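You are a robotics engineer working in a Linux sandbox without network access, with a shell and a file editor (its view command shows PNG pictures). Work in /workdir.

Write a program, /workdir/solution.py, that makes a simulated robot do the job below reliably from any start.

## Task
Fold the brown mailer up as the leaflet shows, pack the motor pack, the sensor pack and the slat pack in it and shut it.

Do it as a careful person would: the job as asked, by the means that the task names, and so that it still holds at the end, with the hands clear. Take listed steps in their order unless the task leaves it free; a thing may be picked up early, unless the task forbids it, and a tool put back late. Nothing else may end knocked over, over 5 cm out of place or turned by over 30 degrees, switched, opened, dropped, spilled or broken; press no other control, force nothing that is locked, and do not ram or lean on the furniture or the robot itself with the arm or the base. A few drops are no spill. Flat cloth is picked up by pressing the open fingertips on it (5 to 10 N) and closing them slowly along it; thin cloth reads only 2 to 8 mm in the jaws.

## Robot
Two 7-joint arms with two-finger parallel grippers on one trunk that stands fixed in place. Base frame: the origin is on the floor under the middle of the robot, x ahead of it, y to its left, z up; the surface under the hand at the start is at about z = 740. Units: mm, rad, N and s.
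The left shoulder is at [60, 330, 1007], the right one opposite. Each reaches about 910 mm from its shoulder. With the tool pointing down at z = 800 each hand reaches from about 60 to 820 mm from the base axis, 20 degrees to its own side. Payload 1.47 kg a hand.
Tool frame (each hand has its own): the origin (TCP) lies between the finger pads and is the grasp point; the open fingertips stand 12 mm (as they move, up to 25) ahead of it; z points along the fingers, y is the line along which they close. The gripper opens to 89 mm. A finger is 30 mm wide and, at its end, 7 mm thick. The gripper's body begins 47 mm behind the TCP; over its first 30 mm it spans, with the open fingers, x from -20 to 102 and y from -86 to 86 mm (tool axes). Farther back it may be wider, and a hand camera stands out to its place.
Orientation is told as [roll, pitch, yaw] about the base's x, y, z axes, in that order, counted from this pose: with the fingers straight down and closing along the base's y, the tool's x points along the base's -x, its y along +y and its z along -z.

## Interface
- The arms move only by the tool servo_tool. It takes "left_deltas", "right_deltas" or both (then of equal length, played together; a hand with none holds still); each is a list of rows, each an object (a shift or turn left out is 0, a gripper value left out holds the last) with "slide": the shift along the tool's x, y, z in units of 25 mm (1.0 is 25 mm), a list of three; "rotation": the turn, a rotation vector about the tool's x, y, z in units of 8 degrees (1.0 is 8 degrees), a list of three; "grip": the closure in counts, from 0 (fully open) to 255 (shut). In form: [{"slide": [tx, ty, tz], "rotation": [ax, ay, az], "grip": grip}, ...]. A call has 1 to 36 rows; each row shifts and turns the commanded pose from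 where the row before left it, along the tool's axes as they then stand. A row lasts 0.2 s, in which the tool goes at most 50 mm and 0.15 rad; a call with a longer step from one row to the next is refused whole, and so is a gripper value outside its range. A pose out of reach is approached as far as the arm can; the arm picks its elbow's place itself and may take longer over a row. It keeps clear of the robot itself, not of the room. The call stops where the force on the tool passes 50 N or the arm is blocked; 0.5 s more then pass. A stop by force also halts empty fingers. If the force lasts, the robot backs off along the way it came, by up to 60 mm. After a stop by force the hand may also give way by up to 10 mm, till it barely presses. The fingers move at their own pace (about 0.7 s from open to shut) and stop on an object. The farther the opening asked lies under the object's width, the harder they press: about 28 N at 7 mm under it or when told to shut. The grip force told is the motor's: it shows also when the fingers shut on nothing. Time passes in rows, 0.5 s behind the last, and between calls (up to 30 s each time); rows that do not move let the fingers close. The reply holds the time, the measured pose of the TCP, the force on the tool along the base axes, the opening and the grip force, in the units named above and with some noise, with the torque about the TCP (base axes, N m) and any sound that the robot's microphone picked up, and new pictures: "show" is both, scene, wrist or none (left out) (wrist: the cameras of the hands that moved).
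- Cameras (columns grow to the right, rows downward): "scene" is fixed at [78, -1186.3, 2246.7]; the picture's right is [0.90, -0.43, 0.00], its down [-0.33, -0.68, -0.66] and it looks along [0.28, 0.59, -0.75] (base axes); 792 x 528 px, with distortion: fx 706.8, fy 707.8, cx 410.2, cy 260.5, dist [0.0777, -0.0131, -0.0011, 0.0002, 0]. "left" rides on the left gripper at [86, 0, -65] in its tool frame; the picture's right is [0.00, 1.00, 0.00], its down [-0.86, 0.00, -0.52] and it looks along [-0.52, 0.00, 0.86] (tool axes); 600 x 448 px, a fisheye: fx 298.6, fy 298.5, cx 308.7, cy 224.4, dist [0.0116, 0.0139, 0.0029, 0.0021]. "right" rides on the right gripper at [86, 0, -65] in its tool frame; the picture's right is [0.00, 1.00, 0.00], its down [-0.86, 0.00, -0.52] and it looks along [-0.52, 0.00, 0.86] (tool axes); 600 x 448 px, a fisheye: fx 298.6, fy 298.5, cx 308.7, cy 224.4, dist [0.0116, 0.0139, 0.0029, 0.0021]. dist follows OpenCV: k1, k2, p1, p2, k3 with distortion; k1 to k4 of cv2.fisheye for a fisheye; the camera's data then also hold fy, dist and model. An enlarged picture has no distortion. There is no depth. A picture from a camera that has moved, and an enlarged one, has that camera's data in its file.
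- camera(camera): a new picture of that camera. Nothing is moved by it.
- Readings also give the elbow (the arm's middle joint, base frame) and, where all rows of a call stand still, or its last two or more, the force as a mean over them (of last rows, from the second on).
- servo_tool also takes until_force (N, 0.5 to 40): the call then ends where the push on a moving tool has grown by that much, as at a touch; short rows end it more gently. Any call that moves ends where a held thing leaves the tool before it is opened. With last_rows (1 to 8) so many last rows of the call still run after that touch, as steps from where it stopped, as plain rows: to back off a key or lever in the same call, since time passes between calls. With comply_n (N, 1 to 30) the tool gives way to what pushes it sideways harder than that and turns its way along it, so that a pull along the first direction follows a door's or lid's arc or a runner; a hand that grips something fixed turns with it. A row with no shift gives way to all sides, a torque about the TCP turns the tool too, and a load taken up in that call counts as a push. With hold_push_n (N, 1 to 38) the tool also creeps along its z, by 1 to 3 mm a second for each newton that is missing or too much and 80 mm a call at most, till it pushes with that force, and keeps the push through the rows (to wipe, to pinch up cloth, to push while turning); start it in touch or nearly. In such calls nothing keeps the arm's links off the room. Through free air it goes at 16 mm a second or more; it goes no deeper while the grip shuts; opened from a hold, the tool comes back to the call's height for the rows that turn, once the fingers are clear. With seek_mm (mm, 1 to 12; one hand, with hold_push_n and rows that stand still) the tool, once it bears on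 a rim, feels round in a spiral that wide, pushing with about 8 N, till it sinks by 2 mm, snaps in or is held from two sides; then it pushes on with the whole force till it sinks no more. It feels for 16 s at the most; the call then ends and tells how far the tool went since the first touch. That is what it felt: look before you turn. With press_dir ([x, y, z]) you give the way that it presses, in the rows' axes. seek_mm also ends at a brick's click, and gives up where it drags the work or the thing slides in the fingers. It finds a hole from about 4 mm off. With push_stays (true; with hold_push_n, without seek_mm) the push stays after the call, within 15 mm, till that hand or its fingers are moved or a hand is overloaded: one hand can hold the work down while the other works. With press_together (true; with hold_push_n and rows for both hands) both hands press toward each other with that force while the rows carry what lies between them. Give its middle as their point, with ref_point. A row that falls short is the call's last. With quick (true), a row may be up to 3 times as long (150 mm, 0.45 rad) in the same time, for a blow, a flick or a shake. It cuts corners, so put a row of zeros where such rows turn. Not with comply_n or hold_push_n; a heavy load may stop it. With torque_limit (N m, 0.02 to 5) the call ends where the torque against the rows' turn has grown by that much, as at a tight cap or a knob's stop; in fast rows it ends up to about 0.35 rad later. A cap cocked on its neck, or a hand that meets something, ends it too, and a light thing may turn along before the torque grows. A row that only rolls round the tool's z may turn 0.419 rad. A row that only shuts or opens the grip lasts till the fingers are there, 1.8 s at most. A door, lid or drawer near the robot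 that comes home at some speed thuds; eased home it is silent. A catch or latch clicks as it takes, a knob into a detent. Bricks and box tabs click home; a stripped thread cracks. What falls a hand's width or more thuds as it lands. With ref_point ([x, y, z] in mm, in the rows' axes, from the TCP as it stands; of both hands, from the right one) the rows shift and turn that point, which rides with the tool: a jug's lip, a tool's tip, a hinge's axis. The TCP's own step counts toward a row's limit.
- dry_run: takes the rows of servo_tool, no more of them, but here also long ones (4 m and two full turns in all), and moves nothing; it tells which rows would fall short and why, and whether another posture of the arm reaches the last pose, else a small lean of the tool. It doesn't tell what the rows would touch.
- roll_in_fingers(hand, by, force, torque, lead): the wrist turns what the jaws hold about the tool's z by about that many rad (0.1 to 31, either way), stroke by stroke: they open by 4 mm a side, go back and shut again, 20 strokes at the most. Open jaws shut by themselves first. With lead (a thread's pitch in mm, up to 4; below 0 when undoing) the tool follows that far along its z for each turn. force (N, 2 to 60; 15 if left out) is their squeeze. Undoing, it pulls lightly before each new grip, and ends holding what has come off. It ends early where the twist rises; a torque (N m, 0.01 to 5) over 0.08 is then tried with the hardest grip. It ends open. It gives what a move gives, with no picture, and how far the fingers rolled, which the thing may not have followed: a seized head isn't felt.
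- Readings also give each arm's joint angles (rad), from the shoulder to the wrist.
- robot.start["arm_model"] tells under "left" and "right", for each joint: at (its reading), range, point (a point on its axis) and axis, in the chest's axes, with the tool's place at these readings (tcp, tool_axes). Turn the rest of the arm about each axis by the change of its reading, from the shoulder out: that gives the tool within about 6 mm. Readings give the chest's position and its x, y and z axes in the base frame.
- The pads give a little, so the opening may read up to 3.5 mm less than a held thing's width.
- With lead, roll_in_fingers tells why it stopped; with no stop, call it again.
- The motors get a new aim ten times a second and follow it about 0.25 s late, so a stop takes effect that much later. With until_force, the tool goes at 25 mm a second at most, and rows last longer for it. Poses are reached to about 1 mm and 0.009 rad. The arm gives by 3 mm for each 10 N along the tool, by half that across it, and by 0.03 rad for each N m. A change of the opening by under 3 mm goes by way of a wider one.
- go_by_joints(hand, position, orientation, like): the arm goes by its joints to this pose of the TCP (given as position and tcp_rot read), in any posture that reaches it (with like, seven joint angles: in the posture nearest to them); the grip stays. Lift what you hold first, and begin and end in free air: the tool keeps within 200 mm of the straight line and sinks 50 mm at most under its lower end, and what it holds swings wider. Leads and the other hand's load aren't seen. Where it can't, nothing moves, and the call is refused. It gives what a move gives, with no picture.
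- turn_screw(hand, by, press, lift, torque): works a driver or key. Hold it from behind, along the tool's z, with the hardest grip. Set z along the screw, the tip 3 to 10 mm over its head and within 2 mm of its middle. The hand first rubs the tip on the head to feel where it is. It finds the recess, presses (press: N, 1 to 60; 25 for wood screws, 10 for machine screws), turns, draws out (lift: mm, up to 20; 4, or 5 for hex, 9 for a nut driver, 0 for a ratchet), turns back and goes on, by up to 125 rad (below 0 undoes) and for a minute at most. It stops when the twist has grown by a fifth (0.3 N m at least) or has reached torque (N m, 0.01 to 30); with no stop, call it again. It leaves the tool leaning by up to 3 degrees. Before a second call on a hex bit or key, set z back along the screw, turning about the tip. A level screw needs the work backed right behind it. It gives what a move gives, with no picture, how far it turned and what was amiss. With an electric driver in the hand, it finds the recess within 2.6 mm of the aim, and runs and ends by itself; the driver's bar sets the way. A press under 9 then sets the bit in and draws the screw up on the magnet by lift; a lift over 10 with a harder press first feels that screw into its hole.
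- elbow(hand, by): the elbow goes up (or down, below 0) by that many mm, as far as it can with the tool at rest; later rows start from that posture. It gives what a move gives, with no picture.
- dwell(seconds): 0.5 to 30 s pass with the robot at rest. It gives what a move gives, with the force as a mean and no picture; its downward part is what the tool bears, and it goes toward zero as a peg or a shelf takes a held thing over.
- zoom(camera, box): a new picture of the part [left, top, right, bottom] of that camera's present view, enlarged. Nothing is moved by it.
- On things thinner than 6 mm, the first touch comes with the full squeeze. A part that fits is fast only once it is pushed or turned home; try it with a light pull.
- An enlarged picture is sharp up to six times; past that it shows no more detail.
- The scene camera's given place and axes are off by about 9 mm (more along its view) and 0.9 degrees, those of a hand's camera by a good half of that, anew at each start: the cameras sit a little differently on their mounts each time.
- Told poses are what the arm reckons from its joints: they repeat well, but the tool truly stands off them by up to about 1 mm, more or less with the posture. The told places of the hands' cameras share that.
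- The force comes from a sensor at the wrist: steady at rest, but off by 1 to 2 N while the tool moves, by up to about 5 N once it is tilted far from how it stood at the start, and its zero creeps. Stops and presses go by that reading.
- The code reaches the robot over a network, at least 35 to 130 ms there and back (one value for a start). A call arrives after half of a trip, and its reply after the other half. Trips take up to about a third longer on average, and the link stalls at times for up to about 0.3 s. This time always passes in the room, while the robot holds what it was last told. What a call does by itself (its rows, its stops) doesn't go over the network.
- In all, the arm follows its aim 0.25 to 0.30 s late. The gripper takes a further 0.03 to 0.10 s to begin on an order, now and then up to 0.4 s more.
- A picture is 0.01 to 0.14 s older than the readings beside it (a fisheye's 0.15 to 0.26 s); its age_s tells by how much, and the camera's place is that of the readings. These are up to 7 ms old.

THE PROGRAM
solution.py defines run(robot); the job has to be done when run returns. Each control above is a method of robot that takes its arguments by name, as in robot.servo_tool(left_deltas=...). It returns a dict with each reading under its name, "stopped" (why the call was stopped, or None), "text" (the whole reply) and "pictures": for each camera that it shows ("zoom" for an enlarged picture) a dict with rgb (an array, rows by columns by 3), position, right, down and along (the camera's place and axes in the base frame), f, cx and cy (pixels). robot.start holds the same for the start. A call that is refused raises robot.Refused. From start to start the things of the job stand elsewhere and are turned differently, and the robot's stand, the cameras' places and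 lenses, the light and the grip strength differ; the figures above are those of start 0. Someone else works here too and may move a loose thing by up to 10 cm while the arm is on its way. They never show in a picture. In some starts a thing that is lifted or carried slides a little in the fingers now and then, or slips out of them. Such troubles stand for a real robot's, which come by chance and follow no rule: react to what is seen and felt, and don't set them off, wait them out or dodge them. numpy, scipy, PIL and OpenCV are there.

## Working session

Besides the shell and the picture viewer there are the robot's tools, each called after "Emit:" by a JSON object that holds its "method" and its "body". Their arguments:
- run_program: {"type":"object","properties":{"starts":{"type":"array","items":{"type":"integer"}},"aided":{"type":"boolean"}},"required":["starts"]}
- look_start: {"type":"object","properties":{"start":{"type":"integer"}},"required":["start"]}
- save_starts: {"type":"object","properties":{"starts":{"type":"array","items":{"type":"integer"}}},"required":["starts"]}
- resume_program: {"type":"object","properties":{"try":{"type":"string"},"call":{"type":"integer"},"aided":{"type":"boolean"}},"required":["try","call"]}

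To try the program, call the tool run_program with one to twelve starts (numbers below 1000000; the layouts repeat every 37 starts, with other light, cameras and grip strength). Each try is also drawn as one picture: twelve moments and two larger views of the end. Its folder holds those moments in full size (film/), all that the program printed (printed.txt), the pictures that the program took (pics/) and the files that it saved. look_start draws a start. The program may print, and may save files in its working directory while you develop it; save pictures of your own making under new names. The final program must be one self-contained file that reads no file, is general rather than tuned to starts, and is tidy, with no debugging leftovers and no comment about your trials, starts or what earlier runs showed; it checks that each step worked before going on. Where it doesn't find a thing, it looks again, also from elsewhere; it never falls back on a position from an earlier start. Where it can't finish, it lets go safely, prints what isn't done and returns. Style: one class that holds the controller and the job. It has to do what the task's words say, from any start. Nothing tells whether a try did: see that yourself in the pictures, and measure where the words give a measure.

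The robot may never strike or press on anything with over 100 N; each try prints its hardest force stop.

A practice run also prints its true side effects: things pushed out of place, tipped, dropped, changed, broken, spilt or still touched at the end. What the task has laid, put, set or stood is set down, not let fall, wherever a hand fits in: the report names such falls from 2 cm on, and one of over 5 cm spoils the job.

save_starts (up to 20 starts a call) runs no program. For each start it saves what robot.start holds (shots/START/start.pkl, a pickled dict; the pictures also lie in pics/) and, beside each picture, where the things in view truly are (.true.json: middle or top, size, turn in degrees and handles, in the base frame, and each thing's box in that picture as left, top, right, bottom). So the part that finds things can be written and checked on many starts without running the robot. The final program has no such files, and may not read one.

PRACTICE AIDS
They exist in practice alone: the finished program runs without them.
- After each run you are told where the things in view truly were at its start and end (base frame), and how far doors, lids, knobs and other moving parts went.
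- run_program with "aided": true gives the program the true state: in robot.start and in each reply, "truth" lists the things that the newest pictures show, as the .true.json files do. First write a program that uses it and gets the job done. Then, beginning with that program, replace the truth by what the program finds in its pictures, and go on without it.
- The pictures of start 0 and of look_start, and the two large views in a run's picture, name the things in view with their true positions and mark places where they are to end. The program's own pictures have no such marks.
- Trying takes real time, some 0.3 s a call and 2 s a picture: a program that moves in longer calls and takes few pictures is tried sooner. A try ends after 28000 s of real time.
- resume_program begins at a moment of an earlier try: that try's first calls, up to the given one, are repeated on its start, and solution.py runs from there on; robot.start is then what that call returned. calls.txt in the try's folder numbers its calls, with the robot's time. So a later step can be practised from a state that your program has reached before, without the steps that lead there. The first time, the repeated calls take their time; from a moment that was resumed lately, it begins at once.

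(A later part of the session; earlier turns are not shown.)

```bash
            waiting = [name for name in PACKS if stations[name][1] < self.room[1] + PARKING[name][1] - 45]
            if not waiting:
                return
            _, name, lengthwise = max(
                (self.finger_room(name, stations, lengthwise) - 5 * lengthwise - 100 * (name == "motor pack"),
                 name, lengthwise) for name in waiting for lengthwise in (False, True))
            with self.guarded("left"):
                self.pick(name, stations[name], lengthwise)
                self.set_down(name, self.pack_grip(name, vec(*(self.room + PARKING[name]), 90), lengthwise), 70, 7)
        raise RuntimeError("the packs could not be moved out of the way")

    def packs_inside(self):
        """The x in the mailer's frame of each pack that is seen to lie in it."""
        self.survey()
        places = {}
        for name in PACKS:
            match, x, y, _ = max((self.find_pack(view, name, self.station, 70, 2 * HALF_CARD) for view in self.views),
                                 key=tuple)
            spot = (vec(x, y, TABLE) - self.origin) @ turn(Z * self.yaw)
            if match > 0.04 and abs(spot[0]) < 80 and abs(spot[1]) < 50:
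                places[name] = spot[0]
        return places

    def put_in(self, name, x):
        place = self.at(vec(x, 4, 14), self.attitude(0, -PACK_LEAN, -90), PACKS[name][0][0])
        self.pick(name, self.find_packs([name])[name])
        self.set_down(name, place, 114, 3, [self.shifted(place, vec(200 - x, -20, 0)), self.shifted(place, -14 * Y)])
        self.stand_by(1)

    def push_aside(self, name, x, side):
        """Pushes a pack in the box from this x towards a side wall, leaving room for the lid's wing."""
        width, _, height = PACKS[name][0]
        start, end = [self.at(vec(face - 6, 4, height - 4), self.attitude(0, -PACK_LEAN, -90), side=side)
                      for face in (side * x - width / 2 - 6, 65 - width)]
        self.stand_by(1)
        self.fly("left", self.shifted(self.above(start, 120), -14 * Y), self.shifted(start, 14 * Z))
        if not self.touch("left", -14 * Z):
            self.move("left", end, self.shifted(end, -5 * side * X), speed=30.0)
        self.rise("left", 130)
        self.stand_by(1)

    def fill_box(self):
        """Puts the motor pack on the right, the sensor pack on the left and the slat pack between them."""
        self.slide_to_packs()
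        sides = {"motor pack": 1, "sensor pack": -1}
        pushes = 0
        for _ in range(16):
            places = self.packs_inside()
            missing = [name for name in PACKS if name not in places]
            if not missing:
                return
            faces = {name: side * places[name] - PACKS[name][0][0] / 2 for name, side in sides.items() if name in places}
            short = [name for name, face in faces.items() if face + PACKS[name][0][0] < 59]
            with self.guarded("left"):
                if short and pushes < 2 * len(places):
                    pushes += 1
                    self.push_aside(short[-1], places[short[-1]], sides[short[-1]])
                elif missing[0] in sides:
                    self.put_in(missing[0], 25 * sides[missing[0]])
                else:
                    self.put_in(missing[0], (faces["motor pack"] - faces["sensor pack"]) / 2 - 1)
        raise RuntimeError(f"the {missing[0]} could not be put in")

    # ---- the lid ----

    def push_wing(self, side):
        hand = HANDS[side]
        path = self.sweep(vec(77.2, 54, 98), X, -Y, [(-30, 36, 25, 20, 0), (30, 36, 25, 14, 0), (90, 36, 25, -12, -15),
                                                     (130, 36, 22, -22, -50), (166, 38, 14, -27, -76)], side, 10.0)
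        self.take_side_wall(-side)
        self.fly(hand, self.shifted(path[0], vec(70 * side, 0, 30)), path[0])
        self.move(hand, *path)
        self.wait(6)
        self.move(hand, *path[:11:-1], self.shifted(path[12], vec(50 * side, -10, 30)))
        self.stand_by(side)
        self.let_go(HANDS[-side])
        self.stand_by(-side)

    @staticmethod
    def flap_point(lid, flap, radius):
        """A point on the outside of the tuck flap at these fold angles of lid and flap."""
        both = lid + flap
        return (vec(0, 54, 62.6) + 104.2 * vec(0, -sin(lid), cos(lid))
                + radius * vec(0, -sin(both), cos(both)) + HALF_CARD * vec(0, cos(both), sin(both)))

    def back_up(self):
        """Sets the right hand's open fingers against the back wall, so that the box can neither slide nor tip."""
        stop = self.at(vec(0, 68, 44), self.attitude(0, 36, 90), 70.0)
        if np.linalg.norm(stop.p - self.aim["right"].p) > 60:
            self.fly("right", *[self.shifted(stop, shift) for shift in (vec(-200, 40, 90), vec(0, 40, 30), 15 * Y)])
        self.move("right", self.shifted(stop, -3 * Y), speed=30.0)
        self.station = self.station - 3 * turn(Z * self.yaw) @ Y

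    def crease_flap(self):
        """Bears on the tuck flap's edge and draws it forward."""
        self.back_up()
        path = [self.at(vec(0, y, z), self.attitude(0, 0, -90)) for y, z in
                [(55, 228), (55, 219), (42, 216), (28, 211), (24, 202), (14, 196), (2, 185), (-6, 172), (-9, 158)]]
        self.fly("left", self.shifted(path[0], vec(120, 0, 25)), self.shifted(path[0], 25 * Z), path[0])
        self.move("left", *path[1:4], speed=30.0)
        self.move("left", *path[4:5], speed=30.0)
        self.move("left", *path[5:], speed=40.0)
        self.rise("left", 260)

    def crease_lid(self):
        """Bears on the crease between lid and flap and draws it forward."""
        self.back_up()
        path = [self.at(self.flap_point(lid, 90 - lid, 3) - depth * Z, self.attitude(0, 0, -90))
                for lid, depth in blend([(0, 11), (22, 11), (40, 8), (54, 7)], 5.0)]
        self.fly("left", self.above(path[0], 260), self.shifted(path[0], 25 * Z))
        self.move("left", path[0], speed=30.0)
        self.move("left", *path[1:5], speed=30.0)
        self.move("left", *path[5:], speed=40.0)
        self.rise("left", 230)

    def tuck_in(self):
        """Pushes the flap under the lid and leads it in behind the front wall."""
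        self.back_up()
        R = self.attitude(0, -12, -90)
        path = [self.at(self.flap_point(lid, both - lid, 40) + HALF_FINGER * R[:, 0], R)
                for both, lid in blend([(85, 30), (102, 31), (125, 35), (156, 40), (181, 66)], 5.0)]
        self.fly("left", self.shifted(path[0], 50 * Z))
        self.move("left", *path[:9], speed=50.0)
        self.move("left", *path[9:16], speed=50.0)
        self.move("left", *path[16:], speed=50.0)
        self.move("left", self.shifted(path[-1], -20 * Y), self.shifted(path[-1], vec(0, -25, 100)), speed=60.0)

    def press_lid(self):
        R = self.attitude(0, 0, -90)
        self.fly("left", self.at(vec(0, -30, 165), R), self.at(vec(0, -30, 120), R))
        self.move("left", *[self.at(vec(0, y, z), R) for y, z in ((-31, 105), (-39, 80), (-40, 72))], speed=40.0)
        self.touch("left", -12 * Z, 8.0)
        self.wait(25)
        self.rise("left", 200)

    def fold_wings_and_flap(self):
        for side in (1, -1):
            self.achieve(partial(self.push_wing, side), *[{("wing", side): angle} for angle in (97, 70, 0)])
        self.achieve(self.crease_flap, {"flap": 46}, {"flap": 8}, hands=["left"])

    def shut_lid(self):
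        ajar, tucked, shut = [{"lid": lid, "flap": flap} for lid, flap in ((33, 60), (66, 104), (91, 88))]
        self.achieve(self.crease_lid, {"lid": 28}, {"lid": 5}, hands=["left"])
        for _ in range(3):
            if self.folds["lid"] < 50:
                self.achieve(self.tuck_in, tucked, ajar, hands=["left"])
            with self.guarded("left"):
                self.press_lid()
            if self.survey(shut, tucked, ajar, hands=["left"]) and self.folds["lid"] > 86:
                return self.fly("right", self.shifted(self.aim["right"], vec(0, 30, 30)))
        raise RuntimeError("the lid does not stay shut")

    # ---- the job ----

    def tasks(self):
        return [("find the mailer", self.look_round),
                ("clear the packs out of the way", self.park_packs),
                ("raise the front and back wall", self.raise_walls),
                ("turn the ears in", self.turn_ears_in),
                ("raise and lock the side walls", self.fold_side_walls),
                ("pack the three packs", self.fill_box),
                ("fold the lid's wings and flap", self.fold_wings_and_flap),
                ("shut the lid", self.shut_lid)]

    def run(self):
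        tasks = self.tasks()
        try:
            while tasks:
                tasks[0][1]()
                tasks.pop(0)
            print("The mailer is folded, packed and shut.")
        except (RuntimeError, self.robot.Refused) as trouble:
            print(f"Stopped because {trouble}. Not done: {', '.join(name for name, _ in tasks)}.")
            for hand in BOTH:
                self.back_off(hand)
        for hand in BOTH:
            with suppress(RuntimeError, self.robot.Refused):
                self.rise(hand, max(self.aim[hand].p[2] - TABLE, 240))


def run(robot):
    MailerJob(robot).run()
E
cat > /tmp/p.py <<'E'
import sys; sys.path.insert(0,'/workdir/dev')
import ed
from ed import *
ed.s=ed.s[:ed.s.index("    # ---- the job ----")]+open('/tmp/job.py').read()
rep('HANDS = {-1: "left", 1: "right"}\n','BOTH = ("left", "right")\n# The hand that works on each side of the mailer once its lid is towards the robot.\nHANDS = {1: "left", -1: "right"}\n')
ed.s=ed.s.replace("HANDS.values()","BOTH")
rep("    for side in HANDS:\n","    for side in (-1, 1):\n")
rep("from contextlib import suppress\n","from contextlib import contextmanager, suppress\nfrom functools import partial\n")
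rep('''PACKS = {"sensor pack": ((36, 66, 20), (0.50, 0.13, 0.58)),
         "slat pack": ((32, 56, 20), (-0.05, 0.30, 0.62)),
         "motor pack": ((42, 72, 26), (0.60, 0.42, 0.08))}''','''PACKS = {"motor pack": ((42, 72, 26), (0.60, 0.42, 0.08)),
         "sensor pack": ((36, 66, 20), (0.50, 0.13, 0.58)),
         "slat pack": ((32, 56, 20), (-0.05, 0.30, 0.62))}''')
rep("        self.station = None\n","        self.station = vec(560, -200, 0)\n        self.views = []\n        self.clicks = 0\n")
rep("    def measured(self, hand):",'''    def call(self, control, **arguments):
        """Calls one of the robot's controls, keeps its readings and counts the clicks that it heard."""
        self.reply = {**self.reply, **getattr(self.robot, control)(**arguments)}
        self.clicks += sum(line.count("click") for line in self.reply["text"].splitlines() if line.startswith("heard"))
        return self.reply

    def measured(self, hand):''')
rep("self.reply = self.robot.servo_tool(**rows, **options)",'self.call("servo_tool", **rows, **options)')
rep("""self.reply = self.robot.go_by_joints(hand=hand, position=list(self.reply[hand + "_position"]),
                                                 orientation""","""self.call("go_by_joints", hand=hand, position=list(self.reply[hand + "_position"]),
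                      orientation""")
rep("self.reply = self.robot.dwell(seconds=seconds)",'self.call("dwell", seconds=seconds)')
rep('self.robot.camera(camera=hand)','self.call("camera", camera=hand)')
rep("rows = self.steps(hand, [self.shifted(self.aim[hand], shift)], 10.0)","rows = self.steps(hand, [self.shifted(self.aim[hand], shift)], max(10.0, np.linalg.norm(shift) / 7))")
rep("    # ---- seeing ----\n",'''    def back_off(self, hand):
        """Sets down or lets go of what the hand holds and draws it back along its fingers."""
        with suppress(RuntimeError, self.robot.Refused):
            self.resync(hand)
            opening = self.measured(hand).opening
            if opening > self.aim[hand].opening + 1:
                if opening > 15:
                    self.touch(hand, -150 * Z)
                self.grip(hand, min(opening + 14, OPEN))
            pose = self.aim[hand]
            self.move(hand, pose._replace(p=pose.p - 90 * pose.R[:, 2]), speed=80.0)

    @contextmanager
    def guarded(self, *hands):
        """Ends a move that has gone wrong by drawing these hands back; the next look tells what is to do."""
        try:
            yield
        except RuntimeError as trouble:
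            print(f"Drawing back: {trouble}.")
            for hand in hands:
                self.back_off(hand)

    # ---- seeing ----
''')
rep("        return View(hand, picture, clear > 0, card_mask(picture[\"rgb\"], clear > 0))\n",
'''        card = card_mask(picture["rgb"], clear > 0)
        return View(hand, picture, clear > 0, card, (clear > 0) & (card == binary_fill_holes(card)))
''')
rep('"hand picture clear card"','"hand picture clear card telling"')
rep("import map_coordinates","import binary_fill_holes, map_coordinates")
rep("self.silhouette(view, outlines) & view.clear for view","self.silhouette(view, outlines) & view.telling for view")
rep("view.card, self.silhouette(view, outlines) & view.clear","view.card, self.silhouette(view, outlines) & view.telling")
rep("usable = cv2.erode(np.uint8(view.clear)","usable = cv2.erode(np.uint8(view.telling)")
rep("        outlines = mailer_outlines(station, folds)\n","        outlines = mailer_outlines(station, {**self.folds, **folds})\n")
rep("""            outlines, slopes, gaps = mailer_outlines(station, folds), [0.01 * np.eye(2)], [np.zeros(2)]
            middle = np.vstack(outlines).mean(axis=0)""","""            outlines = mailer_outlines(station, {**self.folds, **folds})
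            middle, slopes, gaps = np.vstack(outlines).mean(axis=0), [0.01 * np.eye(2)], [np.zeros(2)]""")
rep("return mailer_outlines(values[:3], dict(zip(names, values[3:])))","return mailer_outlines(values[:3], {**self.folds, **dict(zip(names, values[3:]))})")
rep("""            values = least_squares(errors, values, loss="cauchy", f_scale=tolerance, max_nfev=15).x""","""            values = least_squares(errors, values, bounds=(first - 6 * spread, first + 6 * spread),
                                   loss="cauchy", f_scale=tolerance, max_nfev=15).x""")
fn("find_mailer",'''
    def find_mailer(self, views, guess, folds, turns):
        """Station, these fold angles refined, and mismatch of the mailer, sought at these turns from a guess."""
        searched = min((self.centred(views, guess + angle * Z, folds) for angle in turns),
                       key=lambda station: self.mismatch(views, station, folds))
        fits = [self.fit(views, station, folds) for station in (guess, searched)]
        return min([(*fit, self.mismatch(views, *fit)) for fit in fits], key=lambda fit: fit[2])
''')
fn("survey",'''
    def survey(self, goal=(), *misses, hands=BOTH):
        """Takes the mailer's station and folds over from a look; tells whether it is more like the goal than a miss."""
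        loose = {name: self.folds[name] for name in ("back wall", "lid") if name in self.folds}
        for camera, turns in ((0, range(-30, 31, 15)), (50, range(0, 360, 15)), (100, range(0, 360, 15))):
            self.views = self.look({hand: self.lookout(hand, camera) for hand in hands})
            fits = [self.find_mailer(self.views, self.station, {**loose, **dict(folds)}, turns)
                    for folds in (goal, *misses)]
            best = min(fits, key=lambda fit: fit[2] + 0.003 * (fit is not fits[0]))
            if best[2] < 0.15:
                self.station = best[0]
                self.folds.update(best[1])
                return best is fits[0]
        raise RuntimeError("the mailer does not look as it should")

    def achieve(self, action, goal, *misses, hands=BOTH):
        """Repeats an action of these hands till the mailer is seen with the fold angles of the goal."""
        for _ in range(4):
            with self.guarded(*hands):
                action()
            if self.survey(goal, *misses, hands=hands):
                return
        raise RuntimeError("a fold does not stay")
''')
done()
E
python3 /tmp/p.py
cat > dev/aid.py <<'E'


import builtins, pickle, sys, traceback
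np.set_printoptions(precision=1,suppress=True,linewidth=200)
def log(*a):
    with open('log.txt','a') as f: builtins.print(*a,file=f)
def print(*a): log('  >',str(a[0])[:110])
SHORT={'front wall':'fw','back wall':'bw','lid':'l','flap':'tf'}
for _s,_n in((1,'r'),(-1,'l')):
    SHORT.update({(k,_s):_n+v for k,v in{'front ear':'fe','back ear':'be','wing':'lw','outer wall':'ow','wall top':'wt','inner wall':'iw'}.items()})
def caller():
    f=sys._getframe(2)
    while f.f_code.co_name in('move','fly','press','rise','together','touch','look','send','survey','achieve','grip'):
        if f.f_code.co_name=='achieve': return SHORT[list(f.f_locals['goal'])[0]]
        f=f.f_back
    return f.f_code.co_name
def ints(v): return ','.join('%.0f'%x for x in np.round(v)+0)
class Tap:
    def __init__(s,r): s.r=r; s.start=r.start; s.Refused=r.Refused; s.T={}; s.n=0; s.aided='truth' in r.start; s.eat(r.start)
    def eat(s,rep):
        s.clock=rep.get('clock',s.__dict__.get('clock',0))
        for t in rep.get('truth',[]) if rep.get('pictures') else []: s.T[t['name'].replace('brown mailer ','')]=dict(t,at=s.clock)
    def __getattr__(s,k):
        def f(**a):
            s.n+=1
            try: rep=getattr(s.r,k)(**a)
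            except s.Refused as x: log('  refused',k,str(x)[:150]); raise
            s.eat(rep)
            for l in rep['text'].split('\n'):
                if 'heard' in l: log('   ',s.clock,l[:100])
            return rep
        return f
class Aid(MailerJob):
    loud=20; nsur=0; terse=False
    def __init__(s,r): super().__init__(Tap(r)); s.seen={}; s.fits=[]
    def send(s,paths,**o):
        t=super().send(paths,**o)
        for h,p in paths.items():
            m=s.measured(h); F=turn(Z*s.yaw).T; q=s.reply[h+'_joint angles']
            extra=[l for l in s.reply['text'].split('\n') if not l.startswith(('clock','left_','right_','chest','stops so far','heard')) and 'joints allow' not in l]
            extra=[l[:130] for l in extra if not ('until_force' in o and 'limit' not in l)]
            e=F@(m.p-p[-1].p)
            odd=abs(q[6])>2.97 or abs(q[0])>2.7 or extra or (not o and (np.linalg.norm(s.force(h))>s.loud or np.linalg.norm(e)>s.loud))
            if odd: log(' ',caller(),h[0],'#%d'%s.robot.n,'e',ints(e),'F',ints(F@s.force(h)),'q',vec(*q)[[0,2,6]],*extra)
        return t
    def angles(s,age=1e9): return {''.join(w[0] for w in n.split()):t['now'] for n,t in s.robot.T.items() if 'now' in t and t['at']>s.robot.clock-age}
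    def changes(s):
        A=s.angles(); c={n:a for n,a in sorted(A.items()) if abs(a-s.seen.get(n,0))>(1 if n in('fw','bw') else 2.5)}; s.seen.update(c)
        return ' '.join('%s=%.0f'%i for i in c.items())
    def true_station(s):
        m=s.robot.T['brown mailer']; T={n:t for n,t in s.robot.T.items() if t['at']>m['at']-3}
        L={'front wall':(0,-54),'back wall':(0,54),'left outer wall':(-88.3,0),'right outer wall':(88.3,0)}
        a=[(0,0)]+[L[n] for n in L if n in T]; b=[m['centre'][:2]]+[T[n]['pivot'][:2] for n in L if n in T]
        a=np.array(a)@[1,1j]; b=np.array(b)@[1,1j]
        r=np.sum((b-b.mean())*np.conj(a-a.mean()))+3000*np.exp(1j*np.radians(m['yaw'])); r/=abs(r); o=b.mean()-r*a.mean()
        return vec(o.real,o.imag,np.degrees(np.angle(r)))
    def note(s,cam='scene'):
        s.robot.camera(camera=cam)
        if s.robot.T: log('  .',sys._getframe(1).f_code.co_name,s.reply['clock'],ints(s.true_station()),s.robot.T['brown mailer']['tilt'],s.changes())
    def view(s,hand,picture=None):
        v=super().view(hand,picture); v.picture['reply']={k:x for k,x in s.reply.items() if k not in('pictures','truth','text','arm_model')}
        return v
    def state(s): return dict(n=s.robot.n,**{k:getattr(s,k) for k in('mount','room','station','folds')},aim={h:tuple(p) for h,p in s.aim.items()})
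    def keep(s,kind,views,**d):
        V=[(v.hand,dict(v.picture,rgb=cv2.imencode('.png',v.picture['rgb'])[1])) for v in views]
        pickle.dump(dict(d,views=V,state=s.state(),T=s.robot.T,true=s.true_station() if s.robot.T else None,angles=s.angles(3)),open('v%03d_%s.pkl'%(s.robot.n,kind),'wb'))
    def find_mailer(s,*a):
        r=super().find_mailer(*a); s.fits.append(r); return r
    def survey(s,*a,**k):
        s.fits=[]; before=dict(guess=s.station,folds=dict(s.folds),outcomes=a); r=None; who=caller()
        try: r=super().survey(*a,**k); return r
        finally:
            if s.robot.T and a: s.robot.camera(camera='scene')
            s.keep(who,s.views,**before); head='%s #%d %s m%s'%(who[:9],s.robot.n,'' if r else 'MISS',ints([100*f[2] for f in s.fits]))
            names=[n for n in s.folds if n in('back wall','lid') or a and n in a[0]]
            if not s.robot.T: log(head,ints(s.station),*['%s=%.0f'%(SHORT[n],s.folds[n]) for n in names])
            else:
                t=s.true_station(); e=s.station-t; e[2]=wrap(e[2]); A=s.angles(3)
                bad=' '.join('%s:%.0f'%(SHORT[n],s.folds[n]) for n in names if abs(s.folds[n]-A.get(SHORT[n],s.folds[n]))>(2 if n in('back wall','lid') else 6))
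                log(head,ints(t),'tilt%d'%s.robot.T['brown mailer']['tilt']*(s.robot.T['brown mailer']['tilt']>1),'e '+ints(e) if np.linalg.norm(e*(1,1,2))>2.8 else '',s.changes(),'| '+bad if bad else '')
    def find_pack(s,view,name,middle,reach,*a):
        r=super().find_pack(view,name,middle,reach,*a); t=s.robot.T.get(name)
        if t and not a:
            e=np.r_[r[1:3]-t['centre'][:2],wrap(r[3]-t['yaw'],180)]
            if r[0]<.07 or abs(e).max()>(4 if reach<200 else 8): log('  pack',name,reach,'%.3f'%r[0],ints(e),ints(t['centre']),t['tilt']); s.keep('pack'+name[:2],[view],name=name,middle=middle,reach=reach)
        if a: s.matches.append(r[0])
        return r
    def packs_inside(s):
        s.matches=[]; r=super().packs_inside(); T=s.robot.T
        if T: t=s.true_station()
        log('   in',ints(list(r.values())),'match',ints(100*vec(*s.matches)),*['|'+ints([*(vec(*T[n]['centre'])-vec(*t[:2],740))@turn(Z*t[2]),wrap(T[n]['yaw']-t[2],180)]) for n in PACKS if T])
        return r
    def go(s,*code):
        for c in code or [f.__name__+'()' for _,f in s.tasks()]:
            try: eval('s.'+c)
            except Exception as x:
                log('FAIL',c,s.reply['clock'],repr(x)[:200],[t.name+':%d'%t.lineno for t in traceback.extract_tb(x.__traceback__)][2:]); s.note(); return
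            pickle.dump(dict(state=s.state()),open('v%03d_end.pkl'%s.robot.n,'wb'))
            if c.startswith(('look','park')): log(c,'#%d'%s.robot.n,'room',ints(s.room))
        log('END',s.reply['clock'],s.changes())
E
cat > dev/rs.py <<'E'
"""rs.py run call 'code;code;...' [extra python file] -> solution.py resuming after that call; 'name+' = that task and the rest"""
import sys,pickle,os,glob,numpy as np
run,call,code=sys.argv[1:4]
d=pickle.load(open(glob.glob(f'/workdir/runs/{run}/v{int(call):03d}_*.pkl')[0],'rb'))['state']
extra=open(sys.argv[4]).read() if len(sys.argv)>4 else 'class A(Aid): pass\n'
open('/workdir/dev/t2.py','w').write(extra+f'''
def run(robot):
    j=A(robot); d=pickle.loads({pickle.dumps(d)!r}); j.robot.n=d.pop('n'); j.__dict__.update(d); j.aim={{h:Pose(*p) for h,p in j.aim.items()}}
    C={code!r}.split(';'); N=[f.__name__ for _,f in j.tasks()]
    if C[-1][-1]=='+': C=C[:-1]+[n+'()' for n in N[N.index(C[-1][:-1]):]]
    j.go(*C)
''')
os.system('sh /workdir/dev/mk.sh t2')
E
python3 - <<'E'
import re
s=open('/workdir/dev/mock.py').read()
a=s.index('class Dry'); b=s.index("if __name__")
s=s[:a]+'''class Dry(S.Aid):
    loud=1e9; inside={}; step=''
    def find_mailer(s,views,guess,folds,turns):
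        r=(s.first if s.room is None else guess),folds,0.03; return r
    def survey(s,goal=(),*a,**k):
        s.folds.update(goal); return S.MailerJob.survey(s,goal,*a,**k)
    def fit(s,v,st,f,**k): return st,f
    def view(s,*a): return None
    def straighten(s,h): pass
    def pinch_card(s,h,n): s.grip(h,2.8*n)
    def take_ears(s): super().take_ears(); s.grip('left',3)
    def find_corner(s,v): return vec(197,285)+s.d
    def find_pack(s,v,name,*a): return vec(.2,*s.P[name])
    def grip(s,h,o):
        r=super().grip(h,o); return r+7.5 if sys._getframe(1).f_code.co_name=='pick' else r
    def push_aside(s,name,x,side):
        super().push_aside(name,x,side); s.P[name]=s.P[name]+(0,20*side,0)
    def set_down(s,name,pose,*a):
        s.P[name]=vec(*pose.p[:2],90); return super().set_down(name,pose,*a)
'''+s[b:]
s=s.replace("k=(j.step,who)","k=(who,)").replace("j.step not in('park','motor','sensor','slat','wing1','wing2','flap')","not {'park_packs','fill_box','fold_wings_and_flap','shut_lid'}&set(st)").replace("{**j.folds,**j.exp}","j.folds").replace("'hold','grip')","'hold','grip','call')")
s=s.replace("if 'FAIL' in l","if 'FAIL' in l or '>' in l")
open('/workdir/dev/mock.py','w').write(s)
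s=open('/workdir/dev/off.py').read()
s=s.replace("j.mount=d['mount']; j.room=d['room']","j.mount=d['state']['mount']; j.room=d['state']['room']; j.folds=d.get('folds',{}); j.station=d.get('guess')")
open('/workdir/dev/off.py','w').write(s)
s=open('/workdir/dev/ov.py').read()
s=s[:s.index("        j,V,d=job(f)")]+"        j,V,d=job(f); ims+=show(j,V,d['state']['station'],d['state']['folds'])\n    save(ims)\n"
open('/workdir/dev/ov.py','w').write(s)
E
sh dev/mk.sh t1; cd dev; python3 mock.py 100,0,544,-112,-92 & cd /workdir/dev; python3 mock.py 0,-100,590,-333,-105; wait
```

```text
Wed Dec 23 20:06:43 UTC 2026
100,0,544,-112,-92 757 s 339 calls
   push_ears left shirt 7.4 
   crease_lid hands 13.3 
   press_lid left mailer -3.1 pad

0,-100,590,-333,-105 763 s 339 calls
   push_ears left shirt 2.3 
   crease_lid hands 13.3 
   press_lid left mailer -3.1 pad
```

Emit:
{"method": "run_program", "body": {"starts": [12,28,4,22,17,26], "aided": true}}

```text
start 12: the program ran to its end; ended at 605 s after 270 calls; force stops 0; side effects: none; picture: runs/050_start12/film.png
truly, at the start (base frame, mm): brown mailer middle [590.0, -333.0, 741.0], turned -105.0 degrees; motor pack middle [455.0, 160.0, 753.0], turned -135.0 degrees; brown mailer inside top [594.0, -334.0, 743.0], turned -105.0 degrees; sensor pack middle [412.0, 78.0, 750.0], turned 90.0 degrees; slat pack middle [428.0, -192.0, 750.0], turned 130.0 degrees; brown mailer right front ear middle [482.0, -416.0, 741.0], turned to -0.0 degrees (shut 90.0, open 0.0); brown mailer front wall middle [509.0, -311.0, 741.0], turned to 0.0 degrees (shut 90.0, open 0.0); brown mailer right outer wall middle [559.0, -448.0, 741.0], turned to -0.0 degrees (shut 90.0, open 0.0); brown mailer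 right wall top middle [550.0, -481.0, 741.0], turned to 0.0 degrees (shut 90.0, open 0.0); brown mailer right inner wall middle [542.0, -513.0, 741.0], turned to 0.0 degrees (shut 90.0, open 0.0); folded pink t-shirt middle [650.0, 47.0, 771.0], turned -89.0 degrees; brown mailer left front ear middle [538.0, -206.0, 741.0], turned to -0.0 degrees (shut 90.0, open 0.0); folded pink t-shirt middle [658.0, 52.0, 750.0], turned -91.0 degrees; brown mailer right back ear middle [642.0, -460.0, 741.0], turned to 0.0 degrees (shut 90.0, open 0.0); brown mailer back wall middle [672.0, -355.0, 741.0], turned to -0.0 degrees (shut 90.0, open 0.0); brown mailer left outer wall middle [621.0, -218.0, 741.0], turned to -0.0 degrees (shut 90.0, open 0.0)
truly, at the end (base frame, mm): brown mailer middle [434.0, -51.0, 741.0], turned 90.0 degrees; motor pack middle [455.0, 160.0, 753.0], turned -135.0 degrees; brown mailer inside top [430.0, -51.0, 743.0], turned 90.0 degrees; sensor pack middle [398.0, 247.0, 750.0], turned 90.0 degrees; slat pack middle [398.0, 337.0, 750.0], turned -90.0 degrees; brown mailer left lid wing middle [382.0, -151.0, 855.0], turned to 0.2 degrees (shut 90.0, open 0.0); brown mailer right lid wing middle [381.0, 48.0, 855.0], turned to 1.2 degrees (shut 90.0, open 0.0); brown mailer tuck flap middle [383.0, -52.0, 934.0], turned to 0.9 degrees (shut 90.0, open 0.0); brown mailer right wall top middle [434.0, 34.0, 802.0], turned to 93.4 degrees (shut 90.0, open 0.0); brown mailer left wall top middle [435.0, -137.0, 803.0], turned to 87.1 degrees (shut 90.0, open 0.0); brown mailer lid middle [381.0, -52.0, 855.0], turned to 0.9 degrees (shut 90.0, open 0.0); brown mailer right outer wall middle [434.0, 37.0, 772.0], turned to 89.5 degrees (shut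 90.0, open 0.0); brown mailer left outer wall middle [435.0, -140.0, 772.0], turned to 89.5 degrees (shut 90.0, open 0.0); brown mailer right front ear middle [466.0, 34.0, 772.0], turned to 89.5 degrees (shut 90.0, open 0.0); brown mailer left front ear middle [466.0, -136.0, 772.0], turned to 89.5 degrees (shut 90.0, open 0.0); brown mailer left inner wall middle [435.0, -133.0, 773.0], turned to 92.4 degrees (shut 90.0, open 0.0)
truly, parts that move: brown mailer right front ear turns from 90 (shut) to 0 (open) degrees: -0 at the start, -3.2 to 156.5 on the way, 89.5 at the end; brown mailer front wall turns from 90 (shut) to 0 (open) degrees: 0 at the start, 0 to 136 on the way, 87 at the end; brown mailer right outer wall turns from 90 (shut) to 0 (open) degrees: -0 at the start, -0 to 90.4 on the way, 89.5 at the end; brown mailer right wall top turns from 90 (shut) to 0 (open) degrees: 0 at the start, 0 to 98.9 on the way, 93.4 at the end; brown mailer right inner wall turns from 90 (shut) to 0 (open) degrees: 0 at the start, 0 to 109.2 on the way, 85.9 at the end; brown mailer left front ear turns from 90 (shut) to 0 (open) degrees: -0 at the start, -3.2 to 153.7 on the way, 89.5 at the end; brown mailer right back ear turns from 90 (shut) to 0 (open) degrees: 0 at the start, -1.2 to 149 on the way, 89.6 at the end; brown mailer back wall turns from 90 (shut) to 0 (open) degrees: -0 at the start, -0 to 139.8 on the way, 90.1 at the end

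start 28: the program ran to its end; ended at 618 s after 282 calls; force stops 0; side effects: none; picture: runs/050_start28/film.png
truly, at the start (base frame, mm): brown mailer middle [608.0, -97.0, 741.0], turned 76.0 degrees; motor pack middle [452.0, 167.0, 753.0], turned -77.0 degrees; brown mailer inside top [604.0, -96.0, 743.0], turned 76.0 degrees; sensor pack middle [462.0, 261.0, 750.0], turned -6.0 degrees; slat pack middle [434.0, 355.0, 750.0], turned -115.0 degrees; brown mailer lid middle [445.0, -57.0, 741.0], turned to -0.0 degrees (shut 90.0, open 0.0); brown mailer back wall middle [526.0, -77.0, 741.0], turned to -0.0 degrees (shut 90.0, open 0.0); brown mailer left lid wing middle [421.0, -153.0, 741.0], turned to 0.0 degrees (shut 90.0, open 0.0); brown mailer tuck flap middle [368.0, -38.0, 741.0], turned to -0.0 degrees (shut 90.0, open 0.0); brown mailer left back ear middle [501.0, -183.0, 741.0], turned to 0.0 degrees (shut 90.0, open 0.0); brown mailer right lid wing middle [469.0, 40.0, 741.0], turned to 0.0 degrees (shut 90.0, open 0.0); brown mailer right back ear middle [553.0, 28.0, 741.0], turned to 0.0 degrees (shut 90.0, open 0.0); brown mailer left outer wall middle [579.0, -213.0, 741.0], turned to -0.0 degrees (shut 90.0, open 0.0); brown mailer left wall top middle [571.0, -245.0, 741.0], turned to 0.0 degrees (shut 90.0, open 0.0); brown mailer right outer wall middle [636.0, 19.0, 741.0], turned to -0.0 degrees (shut 90.0, open 0.0); brown mailer left inner wall middle [563.0, -278.0, 741.0], turned to 0.0 degrees (shut 90.0, open 0.0)
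truly, at the end (base frame, mm): brown mailer middle [431.0, 39.0, 741.0], turned 90.0 degrees; motor pack middle [434.0, 334.0, 753.0], turned -90.0 degrees; brown mailer inside top [427.0, 39.0, 743.0], turned 90.0 degrees; sensor pack middle [394.0, 439.0, 750.0], turned 90.0 degrees; slat pack middle [394.0, 529.0, 750.0], turned -90.0 degrees; brown mailer left lid wing middle [375.0, -60.0, 855.0], turned to 0.1 degrees (shut 90.0, open 0.0); brown mailer right lid wing middle [375.0, 138.0, 855.0], turned to 1.2 degrees (shut 90.0, open 0.0); brown mailer tuck flap middle [374.0, 39.0, 934.0], turned to 0.8 degrees (shut 90.0, open 0.0); brown mailer left wall top middle [432.0, -46.0, 803.0], turned to 85.3 degrees (shut 90.0, open 0.0); brown mailer right wall top middle [431.0, 124.0, 803.0], turned to 89.8 degrees (shut 90.0, open 0.0); brown mailer lid middle [375.0, 39.0, 855.0], turned to 0.8 degrees (shut 90.0, open 0.0); brown mailer left outer wall middle [432.0, -49.0, 772.0], turned to 89.5 degrees (shut 90.0, open 0.0); brown mailer right outer wall middle [431.0, 128.0, 772.0], turned to 89.5 degrees (shut 90.0, open 0.0); brown mailer left front ear middle [463.0, -46.0, 772.0], turned to 89.4 degrees (shut 90.0, open 0.0); brown mailer left inner wall middle [432.0, -42.0, 773.0], turned to 94.0 degrees (shut 90.0, open 0.0); brown mailer right front ear middle [463.0, 124.0, 772.0], turned to 89.4 degrees (shut 90.0, open 0.0)
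truly, parts that move: brown mailer lid turns from 90 (shut) to 0 (open) degrees: -0 at the start, -0 to 12.5 on the way, 0.8 at the end; brown mailer back wall turns from 90 (shut) to 0 (open) degrees: -0 at the start, -0 to 140.3 on the way, 88.4 at the end; brown mailer left lid wing turns from 90 (shut) to 0 (open) degrees: 0 at the start, 0 to 0.2 on the way, 0.1 at the end; brown mailer tuck flap turns from 90 (shut) to 0 (open) degrees: -0 at the start, -0 to 1.1 on the way, 0.8 at the end; brown mailer left back ear turns from 90 (shut) to 0 (open) degrees: 0 at the start, -8.7 to 160.6 on the way, 89.5 at the end; brown mailer right lid wing turns from 90 (shut) to 0 (open) degrees: 0 at the start, 0 to 2.8 on the way, 1.2 at the end; brown mailer right back ear turns from 90 (shut) to 0 (open) degrees: 0 at the start, -1.1 to 149.2 on the way, 89.5 at the end; brown mailer left outer wall turns from 90 (shut) to 0 (open) degrees: -0 at the start, -0.1 to 90.4 on the way, 89.5 at the end

start 4: the program ran to its end; ended at 601 s after 271 calls; force stops 0; side effects: none; picture: runs/050_start4/film.png
truly, at the start (base frame, mm): brown mailer middle [569.0, -215.0, 741.0], turned -98.0 degrees; motor pack middle [478.0, 10.0, 753.0], turned -25.0 degrees; brown mailer inside top [573.0, -215.0, 743.0], turned -98.0 degrees; sensor pack middle [473.0, 101.0, 750.0], turned -108.0 degrees; slat pack middle [447.0, 179.0, 750.0], turned 18.0 degrees; brown mailer front wall middle [485.0, -203.0, 741.0], turned to 0.0 degrees (shut 90.0, open 0.0); brown mailer right front ear middle [471.0, -311.0, 741.0], turned to -0.0 degrees (shut 90.0, open 0.0); brown mailer left front ear middle [501.0, -96.0, 741.0], turned to -0.0 degrees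 (shut 90.0, open 0.0); brown mailer right outer wall middle [552.0, -333.0, 741.0], turned to -0.0 degrees (shut 90.0, open 0.0); brown mailer right wall top middle [548.0, -366.0, 741.0], turned to 0.0 degrees (shut 90.0, open 0.0); brown mailer right inner wall middle [543.0, -399.0, 741.0], turned to 0.0 degrees (shut 90.0, open 0.0); brown mailer left inner wall middle [594.0, -31.0, 741.0], turned to 0.0 degrees (shut 90.0, open 0.0); brown mailer left outer wall middle [585.0, -97.0, 741.0], turned to -0.0 degrees (shut 90.0, open 0.0); brown mailer left wall top middle [590.0, -63.0, 741.0], turned to 0.0 degrees (shut 90.0, open 0.0); brown mailer back wall middle [653.0, -227.0, 741.0], turned to -0.0 degrees (shut 90.0, open 0.0); brown mailer right back ear middle [636.0, -334.0, 741.0], turned to 0.0 degrees (shut 90.0, open 0.0)
truly, at the end (base frame, mm): brown mailer middle [485.0, -7.0, 741.0], turned 90.0 degrees; motor pack middle [492.0, 190.0, 753.0], turned 90.0 degrees; brown mailer inside top [481.0, -7.0, 743.0], turned 90.0 degrees; sensor pack middle [450.0, 295.0, 750.0], turned -90.0 degrees; slat pack middle [450.0, 385.0, 750.0], turned 90.0 degrees; brown mailer left lid wing middle [433.0, -106.0, 855.0], turned to 0.1 degrees (shut 90.0, open 0.0); brown mailer right lid wing middle [433.0, 93.0, 855.0], turned to 1.2 degrees (shut 90.0, open 0.0); brown mailer tuck flap middle [435.0, -7.0, 934.0], turned to 0.9 degrees (shut 90.0, open 0.0); brown mailer left wall top middle [485.0, -92.0, 803.0], turned to 88.9 degrees (shut 90.0, open 0.0); brown mailer right wall top middle [485.0, 79.0, 803.0], turned to 88.4 degrees (shut 90.0, open 0.0); brown mailer lid middle [432.0, -7.0, 855.0], turned to 0.8 degrees (shut 90.0, open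 0.0); brown mailer left outer wall middle [485.0, -95.0, 772.0], turned to 89.6 degrees (shut 90.0, open 0.0); brown mailer right outer wall middle [485.0, 82.0, 772.0], turned to 89.5 degrees (shut 90.0, open 0.0); brown mailer left front ear middle [517.0, -92.0, 772.0], turned to 89.5 degrees (shut 90.0, open 0.0); brown mailer left inner wall middle [485.0, -88.0, 773.0], turned to 91.5 degrees (shut 90.0, open 0.0); brown mailer right front ear middle [516.0, 79.0, 772.0], turned to 89.5 degrees (shut 90.0, open 0.0)
truly, parts that move: brown mailer front wall turns from 90 (shut) to 0 (open) degrees: 0 at the start, 0 to 136.6 on the way, 87.5 at the end; brown mailer right front ear turns from 90 (shut) to 0 (open) degrees: -0 at the start, -3.8 to 158 on the way, 89.5 at the end; brown mailer left front ear turns from 90 (shut) to 0 (open) degrees: -0 at the start, -3.8 to 156.1 on the way, 89.5 at the end; brown mailer right outer wall turns from 90 (shut) to 0 (open) degrees: -0 at the start, -0 to 90.4 on the way, 89.5 at the end; brown mailer right wall top turns from 90 (shut) to 0 (open) degrees: 0 at the start, 0 to 99.5 on the way, 88.4 at the end; brown mailer right inner wall turns from 90 (shut) to 0 (open) degrees: 0 at the start, 0 to 109.1 on the way, 90.9 at the end; brown mailer left inner wall turns from 90 (shut) to 0 (open) degrees: 0 at the start, 0 to 109 on the way, 91.5 at the end; brown mailer left outer wall turns from 90 (shut) to 0 (open) degrees: -0 at the start, -0.1 to 90.5 on the way, 89.6 at the end

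start 22: the program ran to its end; ended at 240 s after 121 calls; force stops 0; side effects: none; picture: runs/050_start22/film.png
truly, at the start (base frame, mm): brown mailer middle [577.0, -309.0, 741.0], turned -150.0 degrees; motor pack middle [457.0, -79.0, 753.0], turned -26.0 degrees; brown mailer inside top [579.0, -312.0, 743.0], turned -150.0 degrees; sensor pack middle [382.0, -79.0, 750.0], turned -4.0 degrees; slat pack middle [415.0, 83.0, 750.0], turned -121.0 degrees; brown mailer right inner wall middle [417.0, -403.0, 741.0], turned to 0.0 degrees (shut 90.0, open 0.0); brown mailer right back ear middle [526.0, -435.0, 741.0], turned to 0.0 degrees (shut 90.0, open 0.0); brown mailer right wall top middle [445.0, -386.0, 741.0], turned to 0.0 degrees (shut 90.0, open 0.0); folded pink t-shirt middle [650.0, 47.0, 771.0], turned -89.0 degrees; brown mailer right outer wall middle [475.0, -369.0, 741.0], turned to -0.0 degrees (shut 90.0, open 0.0); brown mailer right lid wing middle [577.0, -504.0, 741.0], turned to 0.0 degrees (shut 90.0, open 0.0); folded pink t-shirt middle [658.0, 52.0, 750.0], turned -91.0 degrees; brown mailer right front ear middle [441.0, -292.0, 741.0], turned to -0.0 degrees (shut 90.0, open 0.0); brown mailer back wall middle [620.0, -382.0, 741.0], turned to -0.0 degrees (shut 90.0, open 0.0); brown mailer lid middle [662.0, -453.0, 741.0], turned to -0.0 degrees (shut 90.0, open 0.0); pink t-shirt middle [513.0, -713.0, 760.0], its own corners (two of the hem, then the upper outer ends) [[606.0, -785.0, 796.0], [611.0, -730.0, 749.0], [599.0, -631.0, 781.0], [440.0, -835.0, 780.0]], the middle of its top edge [395.0, -598.0, 773.0], 32% lying open
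truly, at the end (base frame, mm): brown mailer middle [430.0, -224.0, 742.0], turned -91.0 degrees; motor pack middle [435.0, 142.0, 753.0], turned 90.0 degrees; brown mailer inside top [434.0, -224.0, 743.0], turned -91.0 degrees; sensor pack middle [396.0, 246.0, 750.0], turned 90.0 degrees; slat pack middle [396.0, 337.0, 750.0], turned -90.0 degrees; brown mailer right lid wing middle [498.0, -325.0, 854.0], turned to 0.5 degrees (shut 90.0, open 0.0); brown mailer right back ear middle [486.0, -334.0, 770.0], turned to -1.2 degrees (shut 90.0, open 0.0); brown mailer right outer wall middle [427.0, -343.0, 742.0], turned to 0.1 degrees (shut 90.0, open 0.0); brown mailer right wall top middle [426.0, -377.0, 742.0], turned to 0.0 degrees (shut 90.0, open 0.0); brown mailer right inner wall middle [426.0, -410.0, 742.0], turned to -0.0 degrees (shut 90.0, open 0.0); brown mailer right front ear middle [344.0, -331.0, 742.0], turned to 0.0 degrees (shut 90.0, open 0.0); brown mailer lid middle [500.0, -226.0, 854.0], turned to 1.2 degrees (shut 90.0, open 0.0); brown mailer back wall middle [489.0, -226.0, 772.0], turned to 81.3 degrees (shut 90.0, open 0.0); brown mailer front wall middle [346.0, -222.0, 742.0], turned to 1.1 degrees (shut 90.0, open 0.0); brown mailer tuck flap middle [510.0, -226.0, 932.0], turned to 1.3 degrees (shut 90.0, open 0.0); brown mailer left front ear middle [349.0, -114.0, 742.0], turned to -0.0 degrees (shut 90.0, open 0.0)
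truly, parts that move: brown mailer right inner wall turns from 90 (shut) to 0 (open) degrees: 0 at the start, 0 to 0 on the way, -0 at the end; brown mailer right back ear turns from 90 (shut) to 0 (open) degrees: 0 at the start, -1.2 to 0.3 on the way, -1.2 at the end; brown mailer right wall top turns from 90 (shut) to 0 (open) degrees: 0 at the start, 0 to 0 on the way, 0 at the end; brown mailer right outer wall turns from 90 (shut) to 0 (open) degrees: -0 at the start, -0 to 0.1 on the way, 0.1 at the end; brown mailer right lid wing turns from 90 (shut) to 0 (open) degrees: 0 at the start, 0 to 0.5 on the way, 0.5 at the end; brown mailer right front ear turns from 90 (shut) to 0 (open) degrees: -0 at the start, -0 to -0 on the way, 0 at the end; brown mailer back wall turns from 90 (shut) to 0 (open) degrees: -0 at the start, -0 to 139.9 on the way, 81.3 at the end; brown mailer lid turns from 90 (shut) to 0 (open) degrees: -0 at the start, -0 to 11 on the way, 1.2 at the end

start 17: the program ran to its end; ended at 606 s after 273 calls; force stops 0; side effects: none; picture: runs/050_start17/film.png
truly, at the start (base frame, mm): brown mailer middle [599.0, -153.0, 741.0], turned 116.0 degrees; motor pack middle [436.0, 80.0, 753.0], turned 79.0 degrees; brown mailer inside top [596.0, -155.0, 743.0], turned 116.0 degrees; sensor pack middle [413.0, 160.0, 750.0], turned -64.0 degrees; slat pack middle [397.0, 237.0, 750.0], turned -53.0 degrees; brown mailer lid middle [449.0, -228.0, 741.0], turned to -0.0 degrees (shut 90.0, open 0.0); brown mailer tuck flap middle [378.0, -263.0, 741.0], turned to -0.0 degrees (shut 90.0, open 0.0); brown mailer right lid wing middle [405.0, -139.0, 741.0], turned to 0.0 degrees (shut 90.0, open 0.0); brown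 mailer back wall middle [524.0, -191.0, 741.0], turned to -0.0 degrees (shut 90.0, open 0.0); brown mailer right back ear middle [477.0, -93.0, 741.0], turned to 0.0 degrees (shut 90.0, open 0.0); brown mailer left lid wing middle [493.0, -317.0, 741.0], turned to 0.0 degrees (shut 90.0, open 0.0); brown mailer right inner wall middle [517.0, 13.0, 741.0], turned to 0.0 degrees (shut 90.0, open 0.0); folded pink t-shirt middle [650.0, 147.0, 771.0], turned -89.0 degrees; brown mailer left back ear middle [573.0, -288.0, 741.0], turned to 0.0 degrees (shut 90.0, open 0.0); brown mailer right wall top middle [532.0, -16.0, 741.0], turned to 0.0 degrees (shut 90.0, open 0.0); folded pink t-shirt middle [658.0, 152.0, 750.0], turned -91.0 degrees
truly, at the end (base frame, mm): brown mailer middle [433.0, 41.0, 741.0], turned 90.0 degrees; motor pack middle [437.0, 240.0, 753.0], turned 90.0 degrees; brown mailer inside top [429.0, 41.0, 743.0], turned 90.0 degrees; sensor pack middle [397.0, 345.0, 750.0], turned -90.0 degrees; slat pack middle [397.0, 435.0, 750.0], turned -90.0 degrees; brown mailer left lid wing middle [379.0, -59.0, 855.0], turned to -1.1 degrees (shut 90.0, open 0.0); brown mailer right lid wing middle [379.0, 140.0, 855.0], turned to 1.2 degrees (shut 90.0, open 0.0); brown mailer tuck flap middle [380.0, 41.0, 934.0], turned to 0.8 degrees (shut 90.0, open 0.0); brown mailer left wall top middle [433.0, -44.0, 803.0], turned to 89.1 degrees (shut 90.0, open 0.0); brown mailer right wall top middle [433.0, 126.0, 802.0], turned to 93.0 degrees (shut 90.0, open 0.0); brown mailer lid middle [379.0, 41.0, 855.0], turned to 0.2 degrees (shut 90.0, open 0.0); brown mailer left outer wall middle [433.0, -48.0, 772.0], turned to 89.5 degrees (shut 90.0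, open 0.0); brown mailer right outer wall middle [433.0, 130.0, 772.0], turned to 89.5 degrees (shut 90.0, open 0.0); brown mailer left front ear middle [466.0, -44.0, 772.0], turned to 89.4 degrees (shut 90.0, open 0.0); brown mailer right front ear middle [465.0, 126.0, 772.0], turned to 89.4 degrees (shut 90.0, open 0.0); brown mailer left inner wall middle [433.0, -40.0, 773.0], turned to 90.2 degrees (shut 90.0, open 0.0)
truly, parts that move: brown mailer lid turns from 90 (shut) to 0 (open) degrees: -0 at the start, -0 to 12.5 on the way, 0.2 at the end; brown mailer tuck flap turns from 90 (shut) to 0 (open) degrees: -0 at the start, -0 to 1.1 on the way, 0.8 at the end; brown mailer right lid wing turns from 90 (shut) to 0 (open) degrees: 0 at the start, 0 to 2.8 on the way, 1.2 at the end; brown mailer back wall turns from 90 (shut) to 0 (open) degrees: -0 at the start, -0 to 140.9 on the way, 89.9 at the end; brown mailer right back ear turns from 90 (shut) to 0 (open) degrees: 0 at the start, -1.2 to 152.6 on the way, 89.5 at the end; brown mailer left lid wing turns from 90 (shut) to 0 (open) degrees: 0 at the start, -1.3 to 0.2 on the way, -1.1 at the end; brown mailer right inner wall turns from 90 (shut) to 0 (open) degrees: 0 at the start, 0 to 109 on the way, 86.3 at the end; brown mailer left back ear turns from 90 (shut) to 0 (open) degrees: 0 at the start, -9.9 to 160.2 on the way, 89.5 at the end

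start 26: the program ran to its end; ended at 576 s after 263 calls; force stops 0; side effects: none; picture: runs/050_start26/film.png
truly, at the start (base frame, mm): brown mailer middle [592.0, -246.0, 741.0], turned -61.0 degrees; motor pack middle [539.0, 68.0, 753.0], turned -51.0 degrees; brown mailer inside top [595.0, -244.0, 743.0], turned -61.0 degrees; sensor pack middle [508.0, 157.0, 750.0], turned -82.0 degrees; slat pack middle [543.0, 229.0, 750.0], turned -42.0 degrees; brown mailer left front ear middle [466.0, -192.0, 741.0], turned to -0.0 degrees (shut 90.0, open 0.0); brown mailer front wall middle [518.0, -288.0, 741.0], turned to 0.0 degrees (shut 90.0, open 0.0); brown mailer left outer wall middle [533.0, -143.0, 741.0], turned to -0.0 degrees (shut 90.0, open 0.0); brown mailer left inner wall middle [500.0, -84.0, 741.0], turned to 0.0 degrees (shut 90.0, open 0.0); brown mailer left wall top middle [517.0, -113.0, 741.0], turned to 0.0 degrees (shut 90.0, open 0.0); brown mailer left back ear middle [611.0, -111.0, 741.0], turned to 0.0 degrees (shut 90.0, open 0.0); brown mailer right front ear middle [572.0, -382.0, 741.0], turned to -0.0 degrees (shut 90.0, open 0.0); folded pink t-shirt middle [750.0, 147.0, 771.0], turned -89.0 degrees; brown mailer back wall middle [665.0, -205.0, 741.0], turned to -0.0 degrees (shut 90.0, open 0.0); folded pink t-shirt middle [758.0, 152.0, 750.0], turned -91.0 degrees; brown mailer left lid wing middle [689.0, -78.0, 741.0], turned to 0.0 degrees (shut 90.0, open 0.0)
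truly, at the end (base frame, mm): brown mailer middle [532.0, 41.0, 741.0], turned 90.0 degrees; motor pack middle [536.0, 238.0, 753.0], turned -90.0 degrees; brown mailer inside top [528.0, 41.0, 743.0], turned 90.0 degrees; sensor pack middle [496.0, 342.0, 750.0], turned -91.0 degrees; slat pack middle [496.0, 433.0, 750.0], turned -91.0 degrees; brown mailer right lid wing middle [476.0, 140.0, 855.0], turned to 1.2 degrees (shut 90.0, open 0.0); brown mailer left lid wing middle [475.0, -58.0, 855.0], turned to 0.1 degrees (shut 90.0, open 0.0); brown mailer tuck flap middle [474.0, 41.0, 934.0], turned to 0.8 degrees (shut 90.0, open 0.0); brown mailer right wall top middle [533.0, 126.0, 802.0], turned to 92.9 degrees (shut 90.0, open 0.0); brown mailer left wall top middle [532.0, -45.0, 803.0], turned to 85.7 degrees (shut 90.0, open 0.0); brown mailer lid middle [475.0, 41.0, 855.0], turned to 0.8 degrees (shut 90.0, open 0.0); brown mailer right outer wall middle [533.0, 129.0, 772.0], turned to 89.5 degrees (shut 90.0, open 0.0); brown mailer left outer wall middle [532.0, -48.0, 772.0], turned to 89.5 degrees (shut 90.0, open 0.0); brown mailer right front ear middle [564.0, 126.0, 772.0], turned to 89.5 degrees (shut 90.0, open 0.0); brown mailer right inner wall middle [533.0, 122.0, 772.0], turned to 86.5 degrees (shut 90.0, open 0.0); brown mailer left front ear middle [563.0, -45.0, 772.0], turned to 89.5 degrees (shut 90.0, open 0.0)
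truly, parts that move: brown mailer left front ear turns from 90 (shut) to 0 (open) degrees: -0 at the start, -3.7 to 155.7 on the way, 89.5 at the end; brown mailer front wall turns from 90 (shut) to 0 (open) degrees: 0 at the start, 0 to 136.4 on the way, 87.8 at the end; brown mailer left outer wall turns from 90 (shut) to 0 (open) degrees: -0 at the start, -0.1 to 90.4 on the way, 89.5 at the end; brown mailer left inner wall turns from 90 (shut) to 0 (open) degrees: 0 at the start, -0.3 to 105.3 on the way, 93.6 at the end; brown mailer left wall top turns from 90 (shut) to 0 (open) degrees: 0 at the start, 0 to 99.2 on the way, 85.7 at the end; brown mailer left back ear turns from 90 (shut) to 0 (open) degrees: 0 at the start, -8.3 to 154.6 on the way, 89.5 at the end; brown mailer right front ear turns from 90 (shut) to 0 (open) degrees: -0 at the start, -3.7 to 158.2 on the way, 89.5 at the end; brown mailer back wall turns from 90 (shut) to 0 (open) degrees: -0 at the start, -0.1 to 140.2 on the way, 88.2 at the end
```

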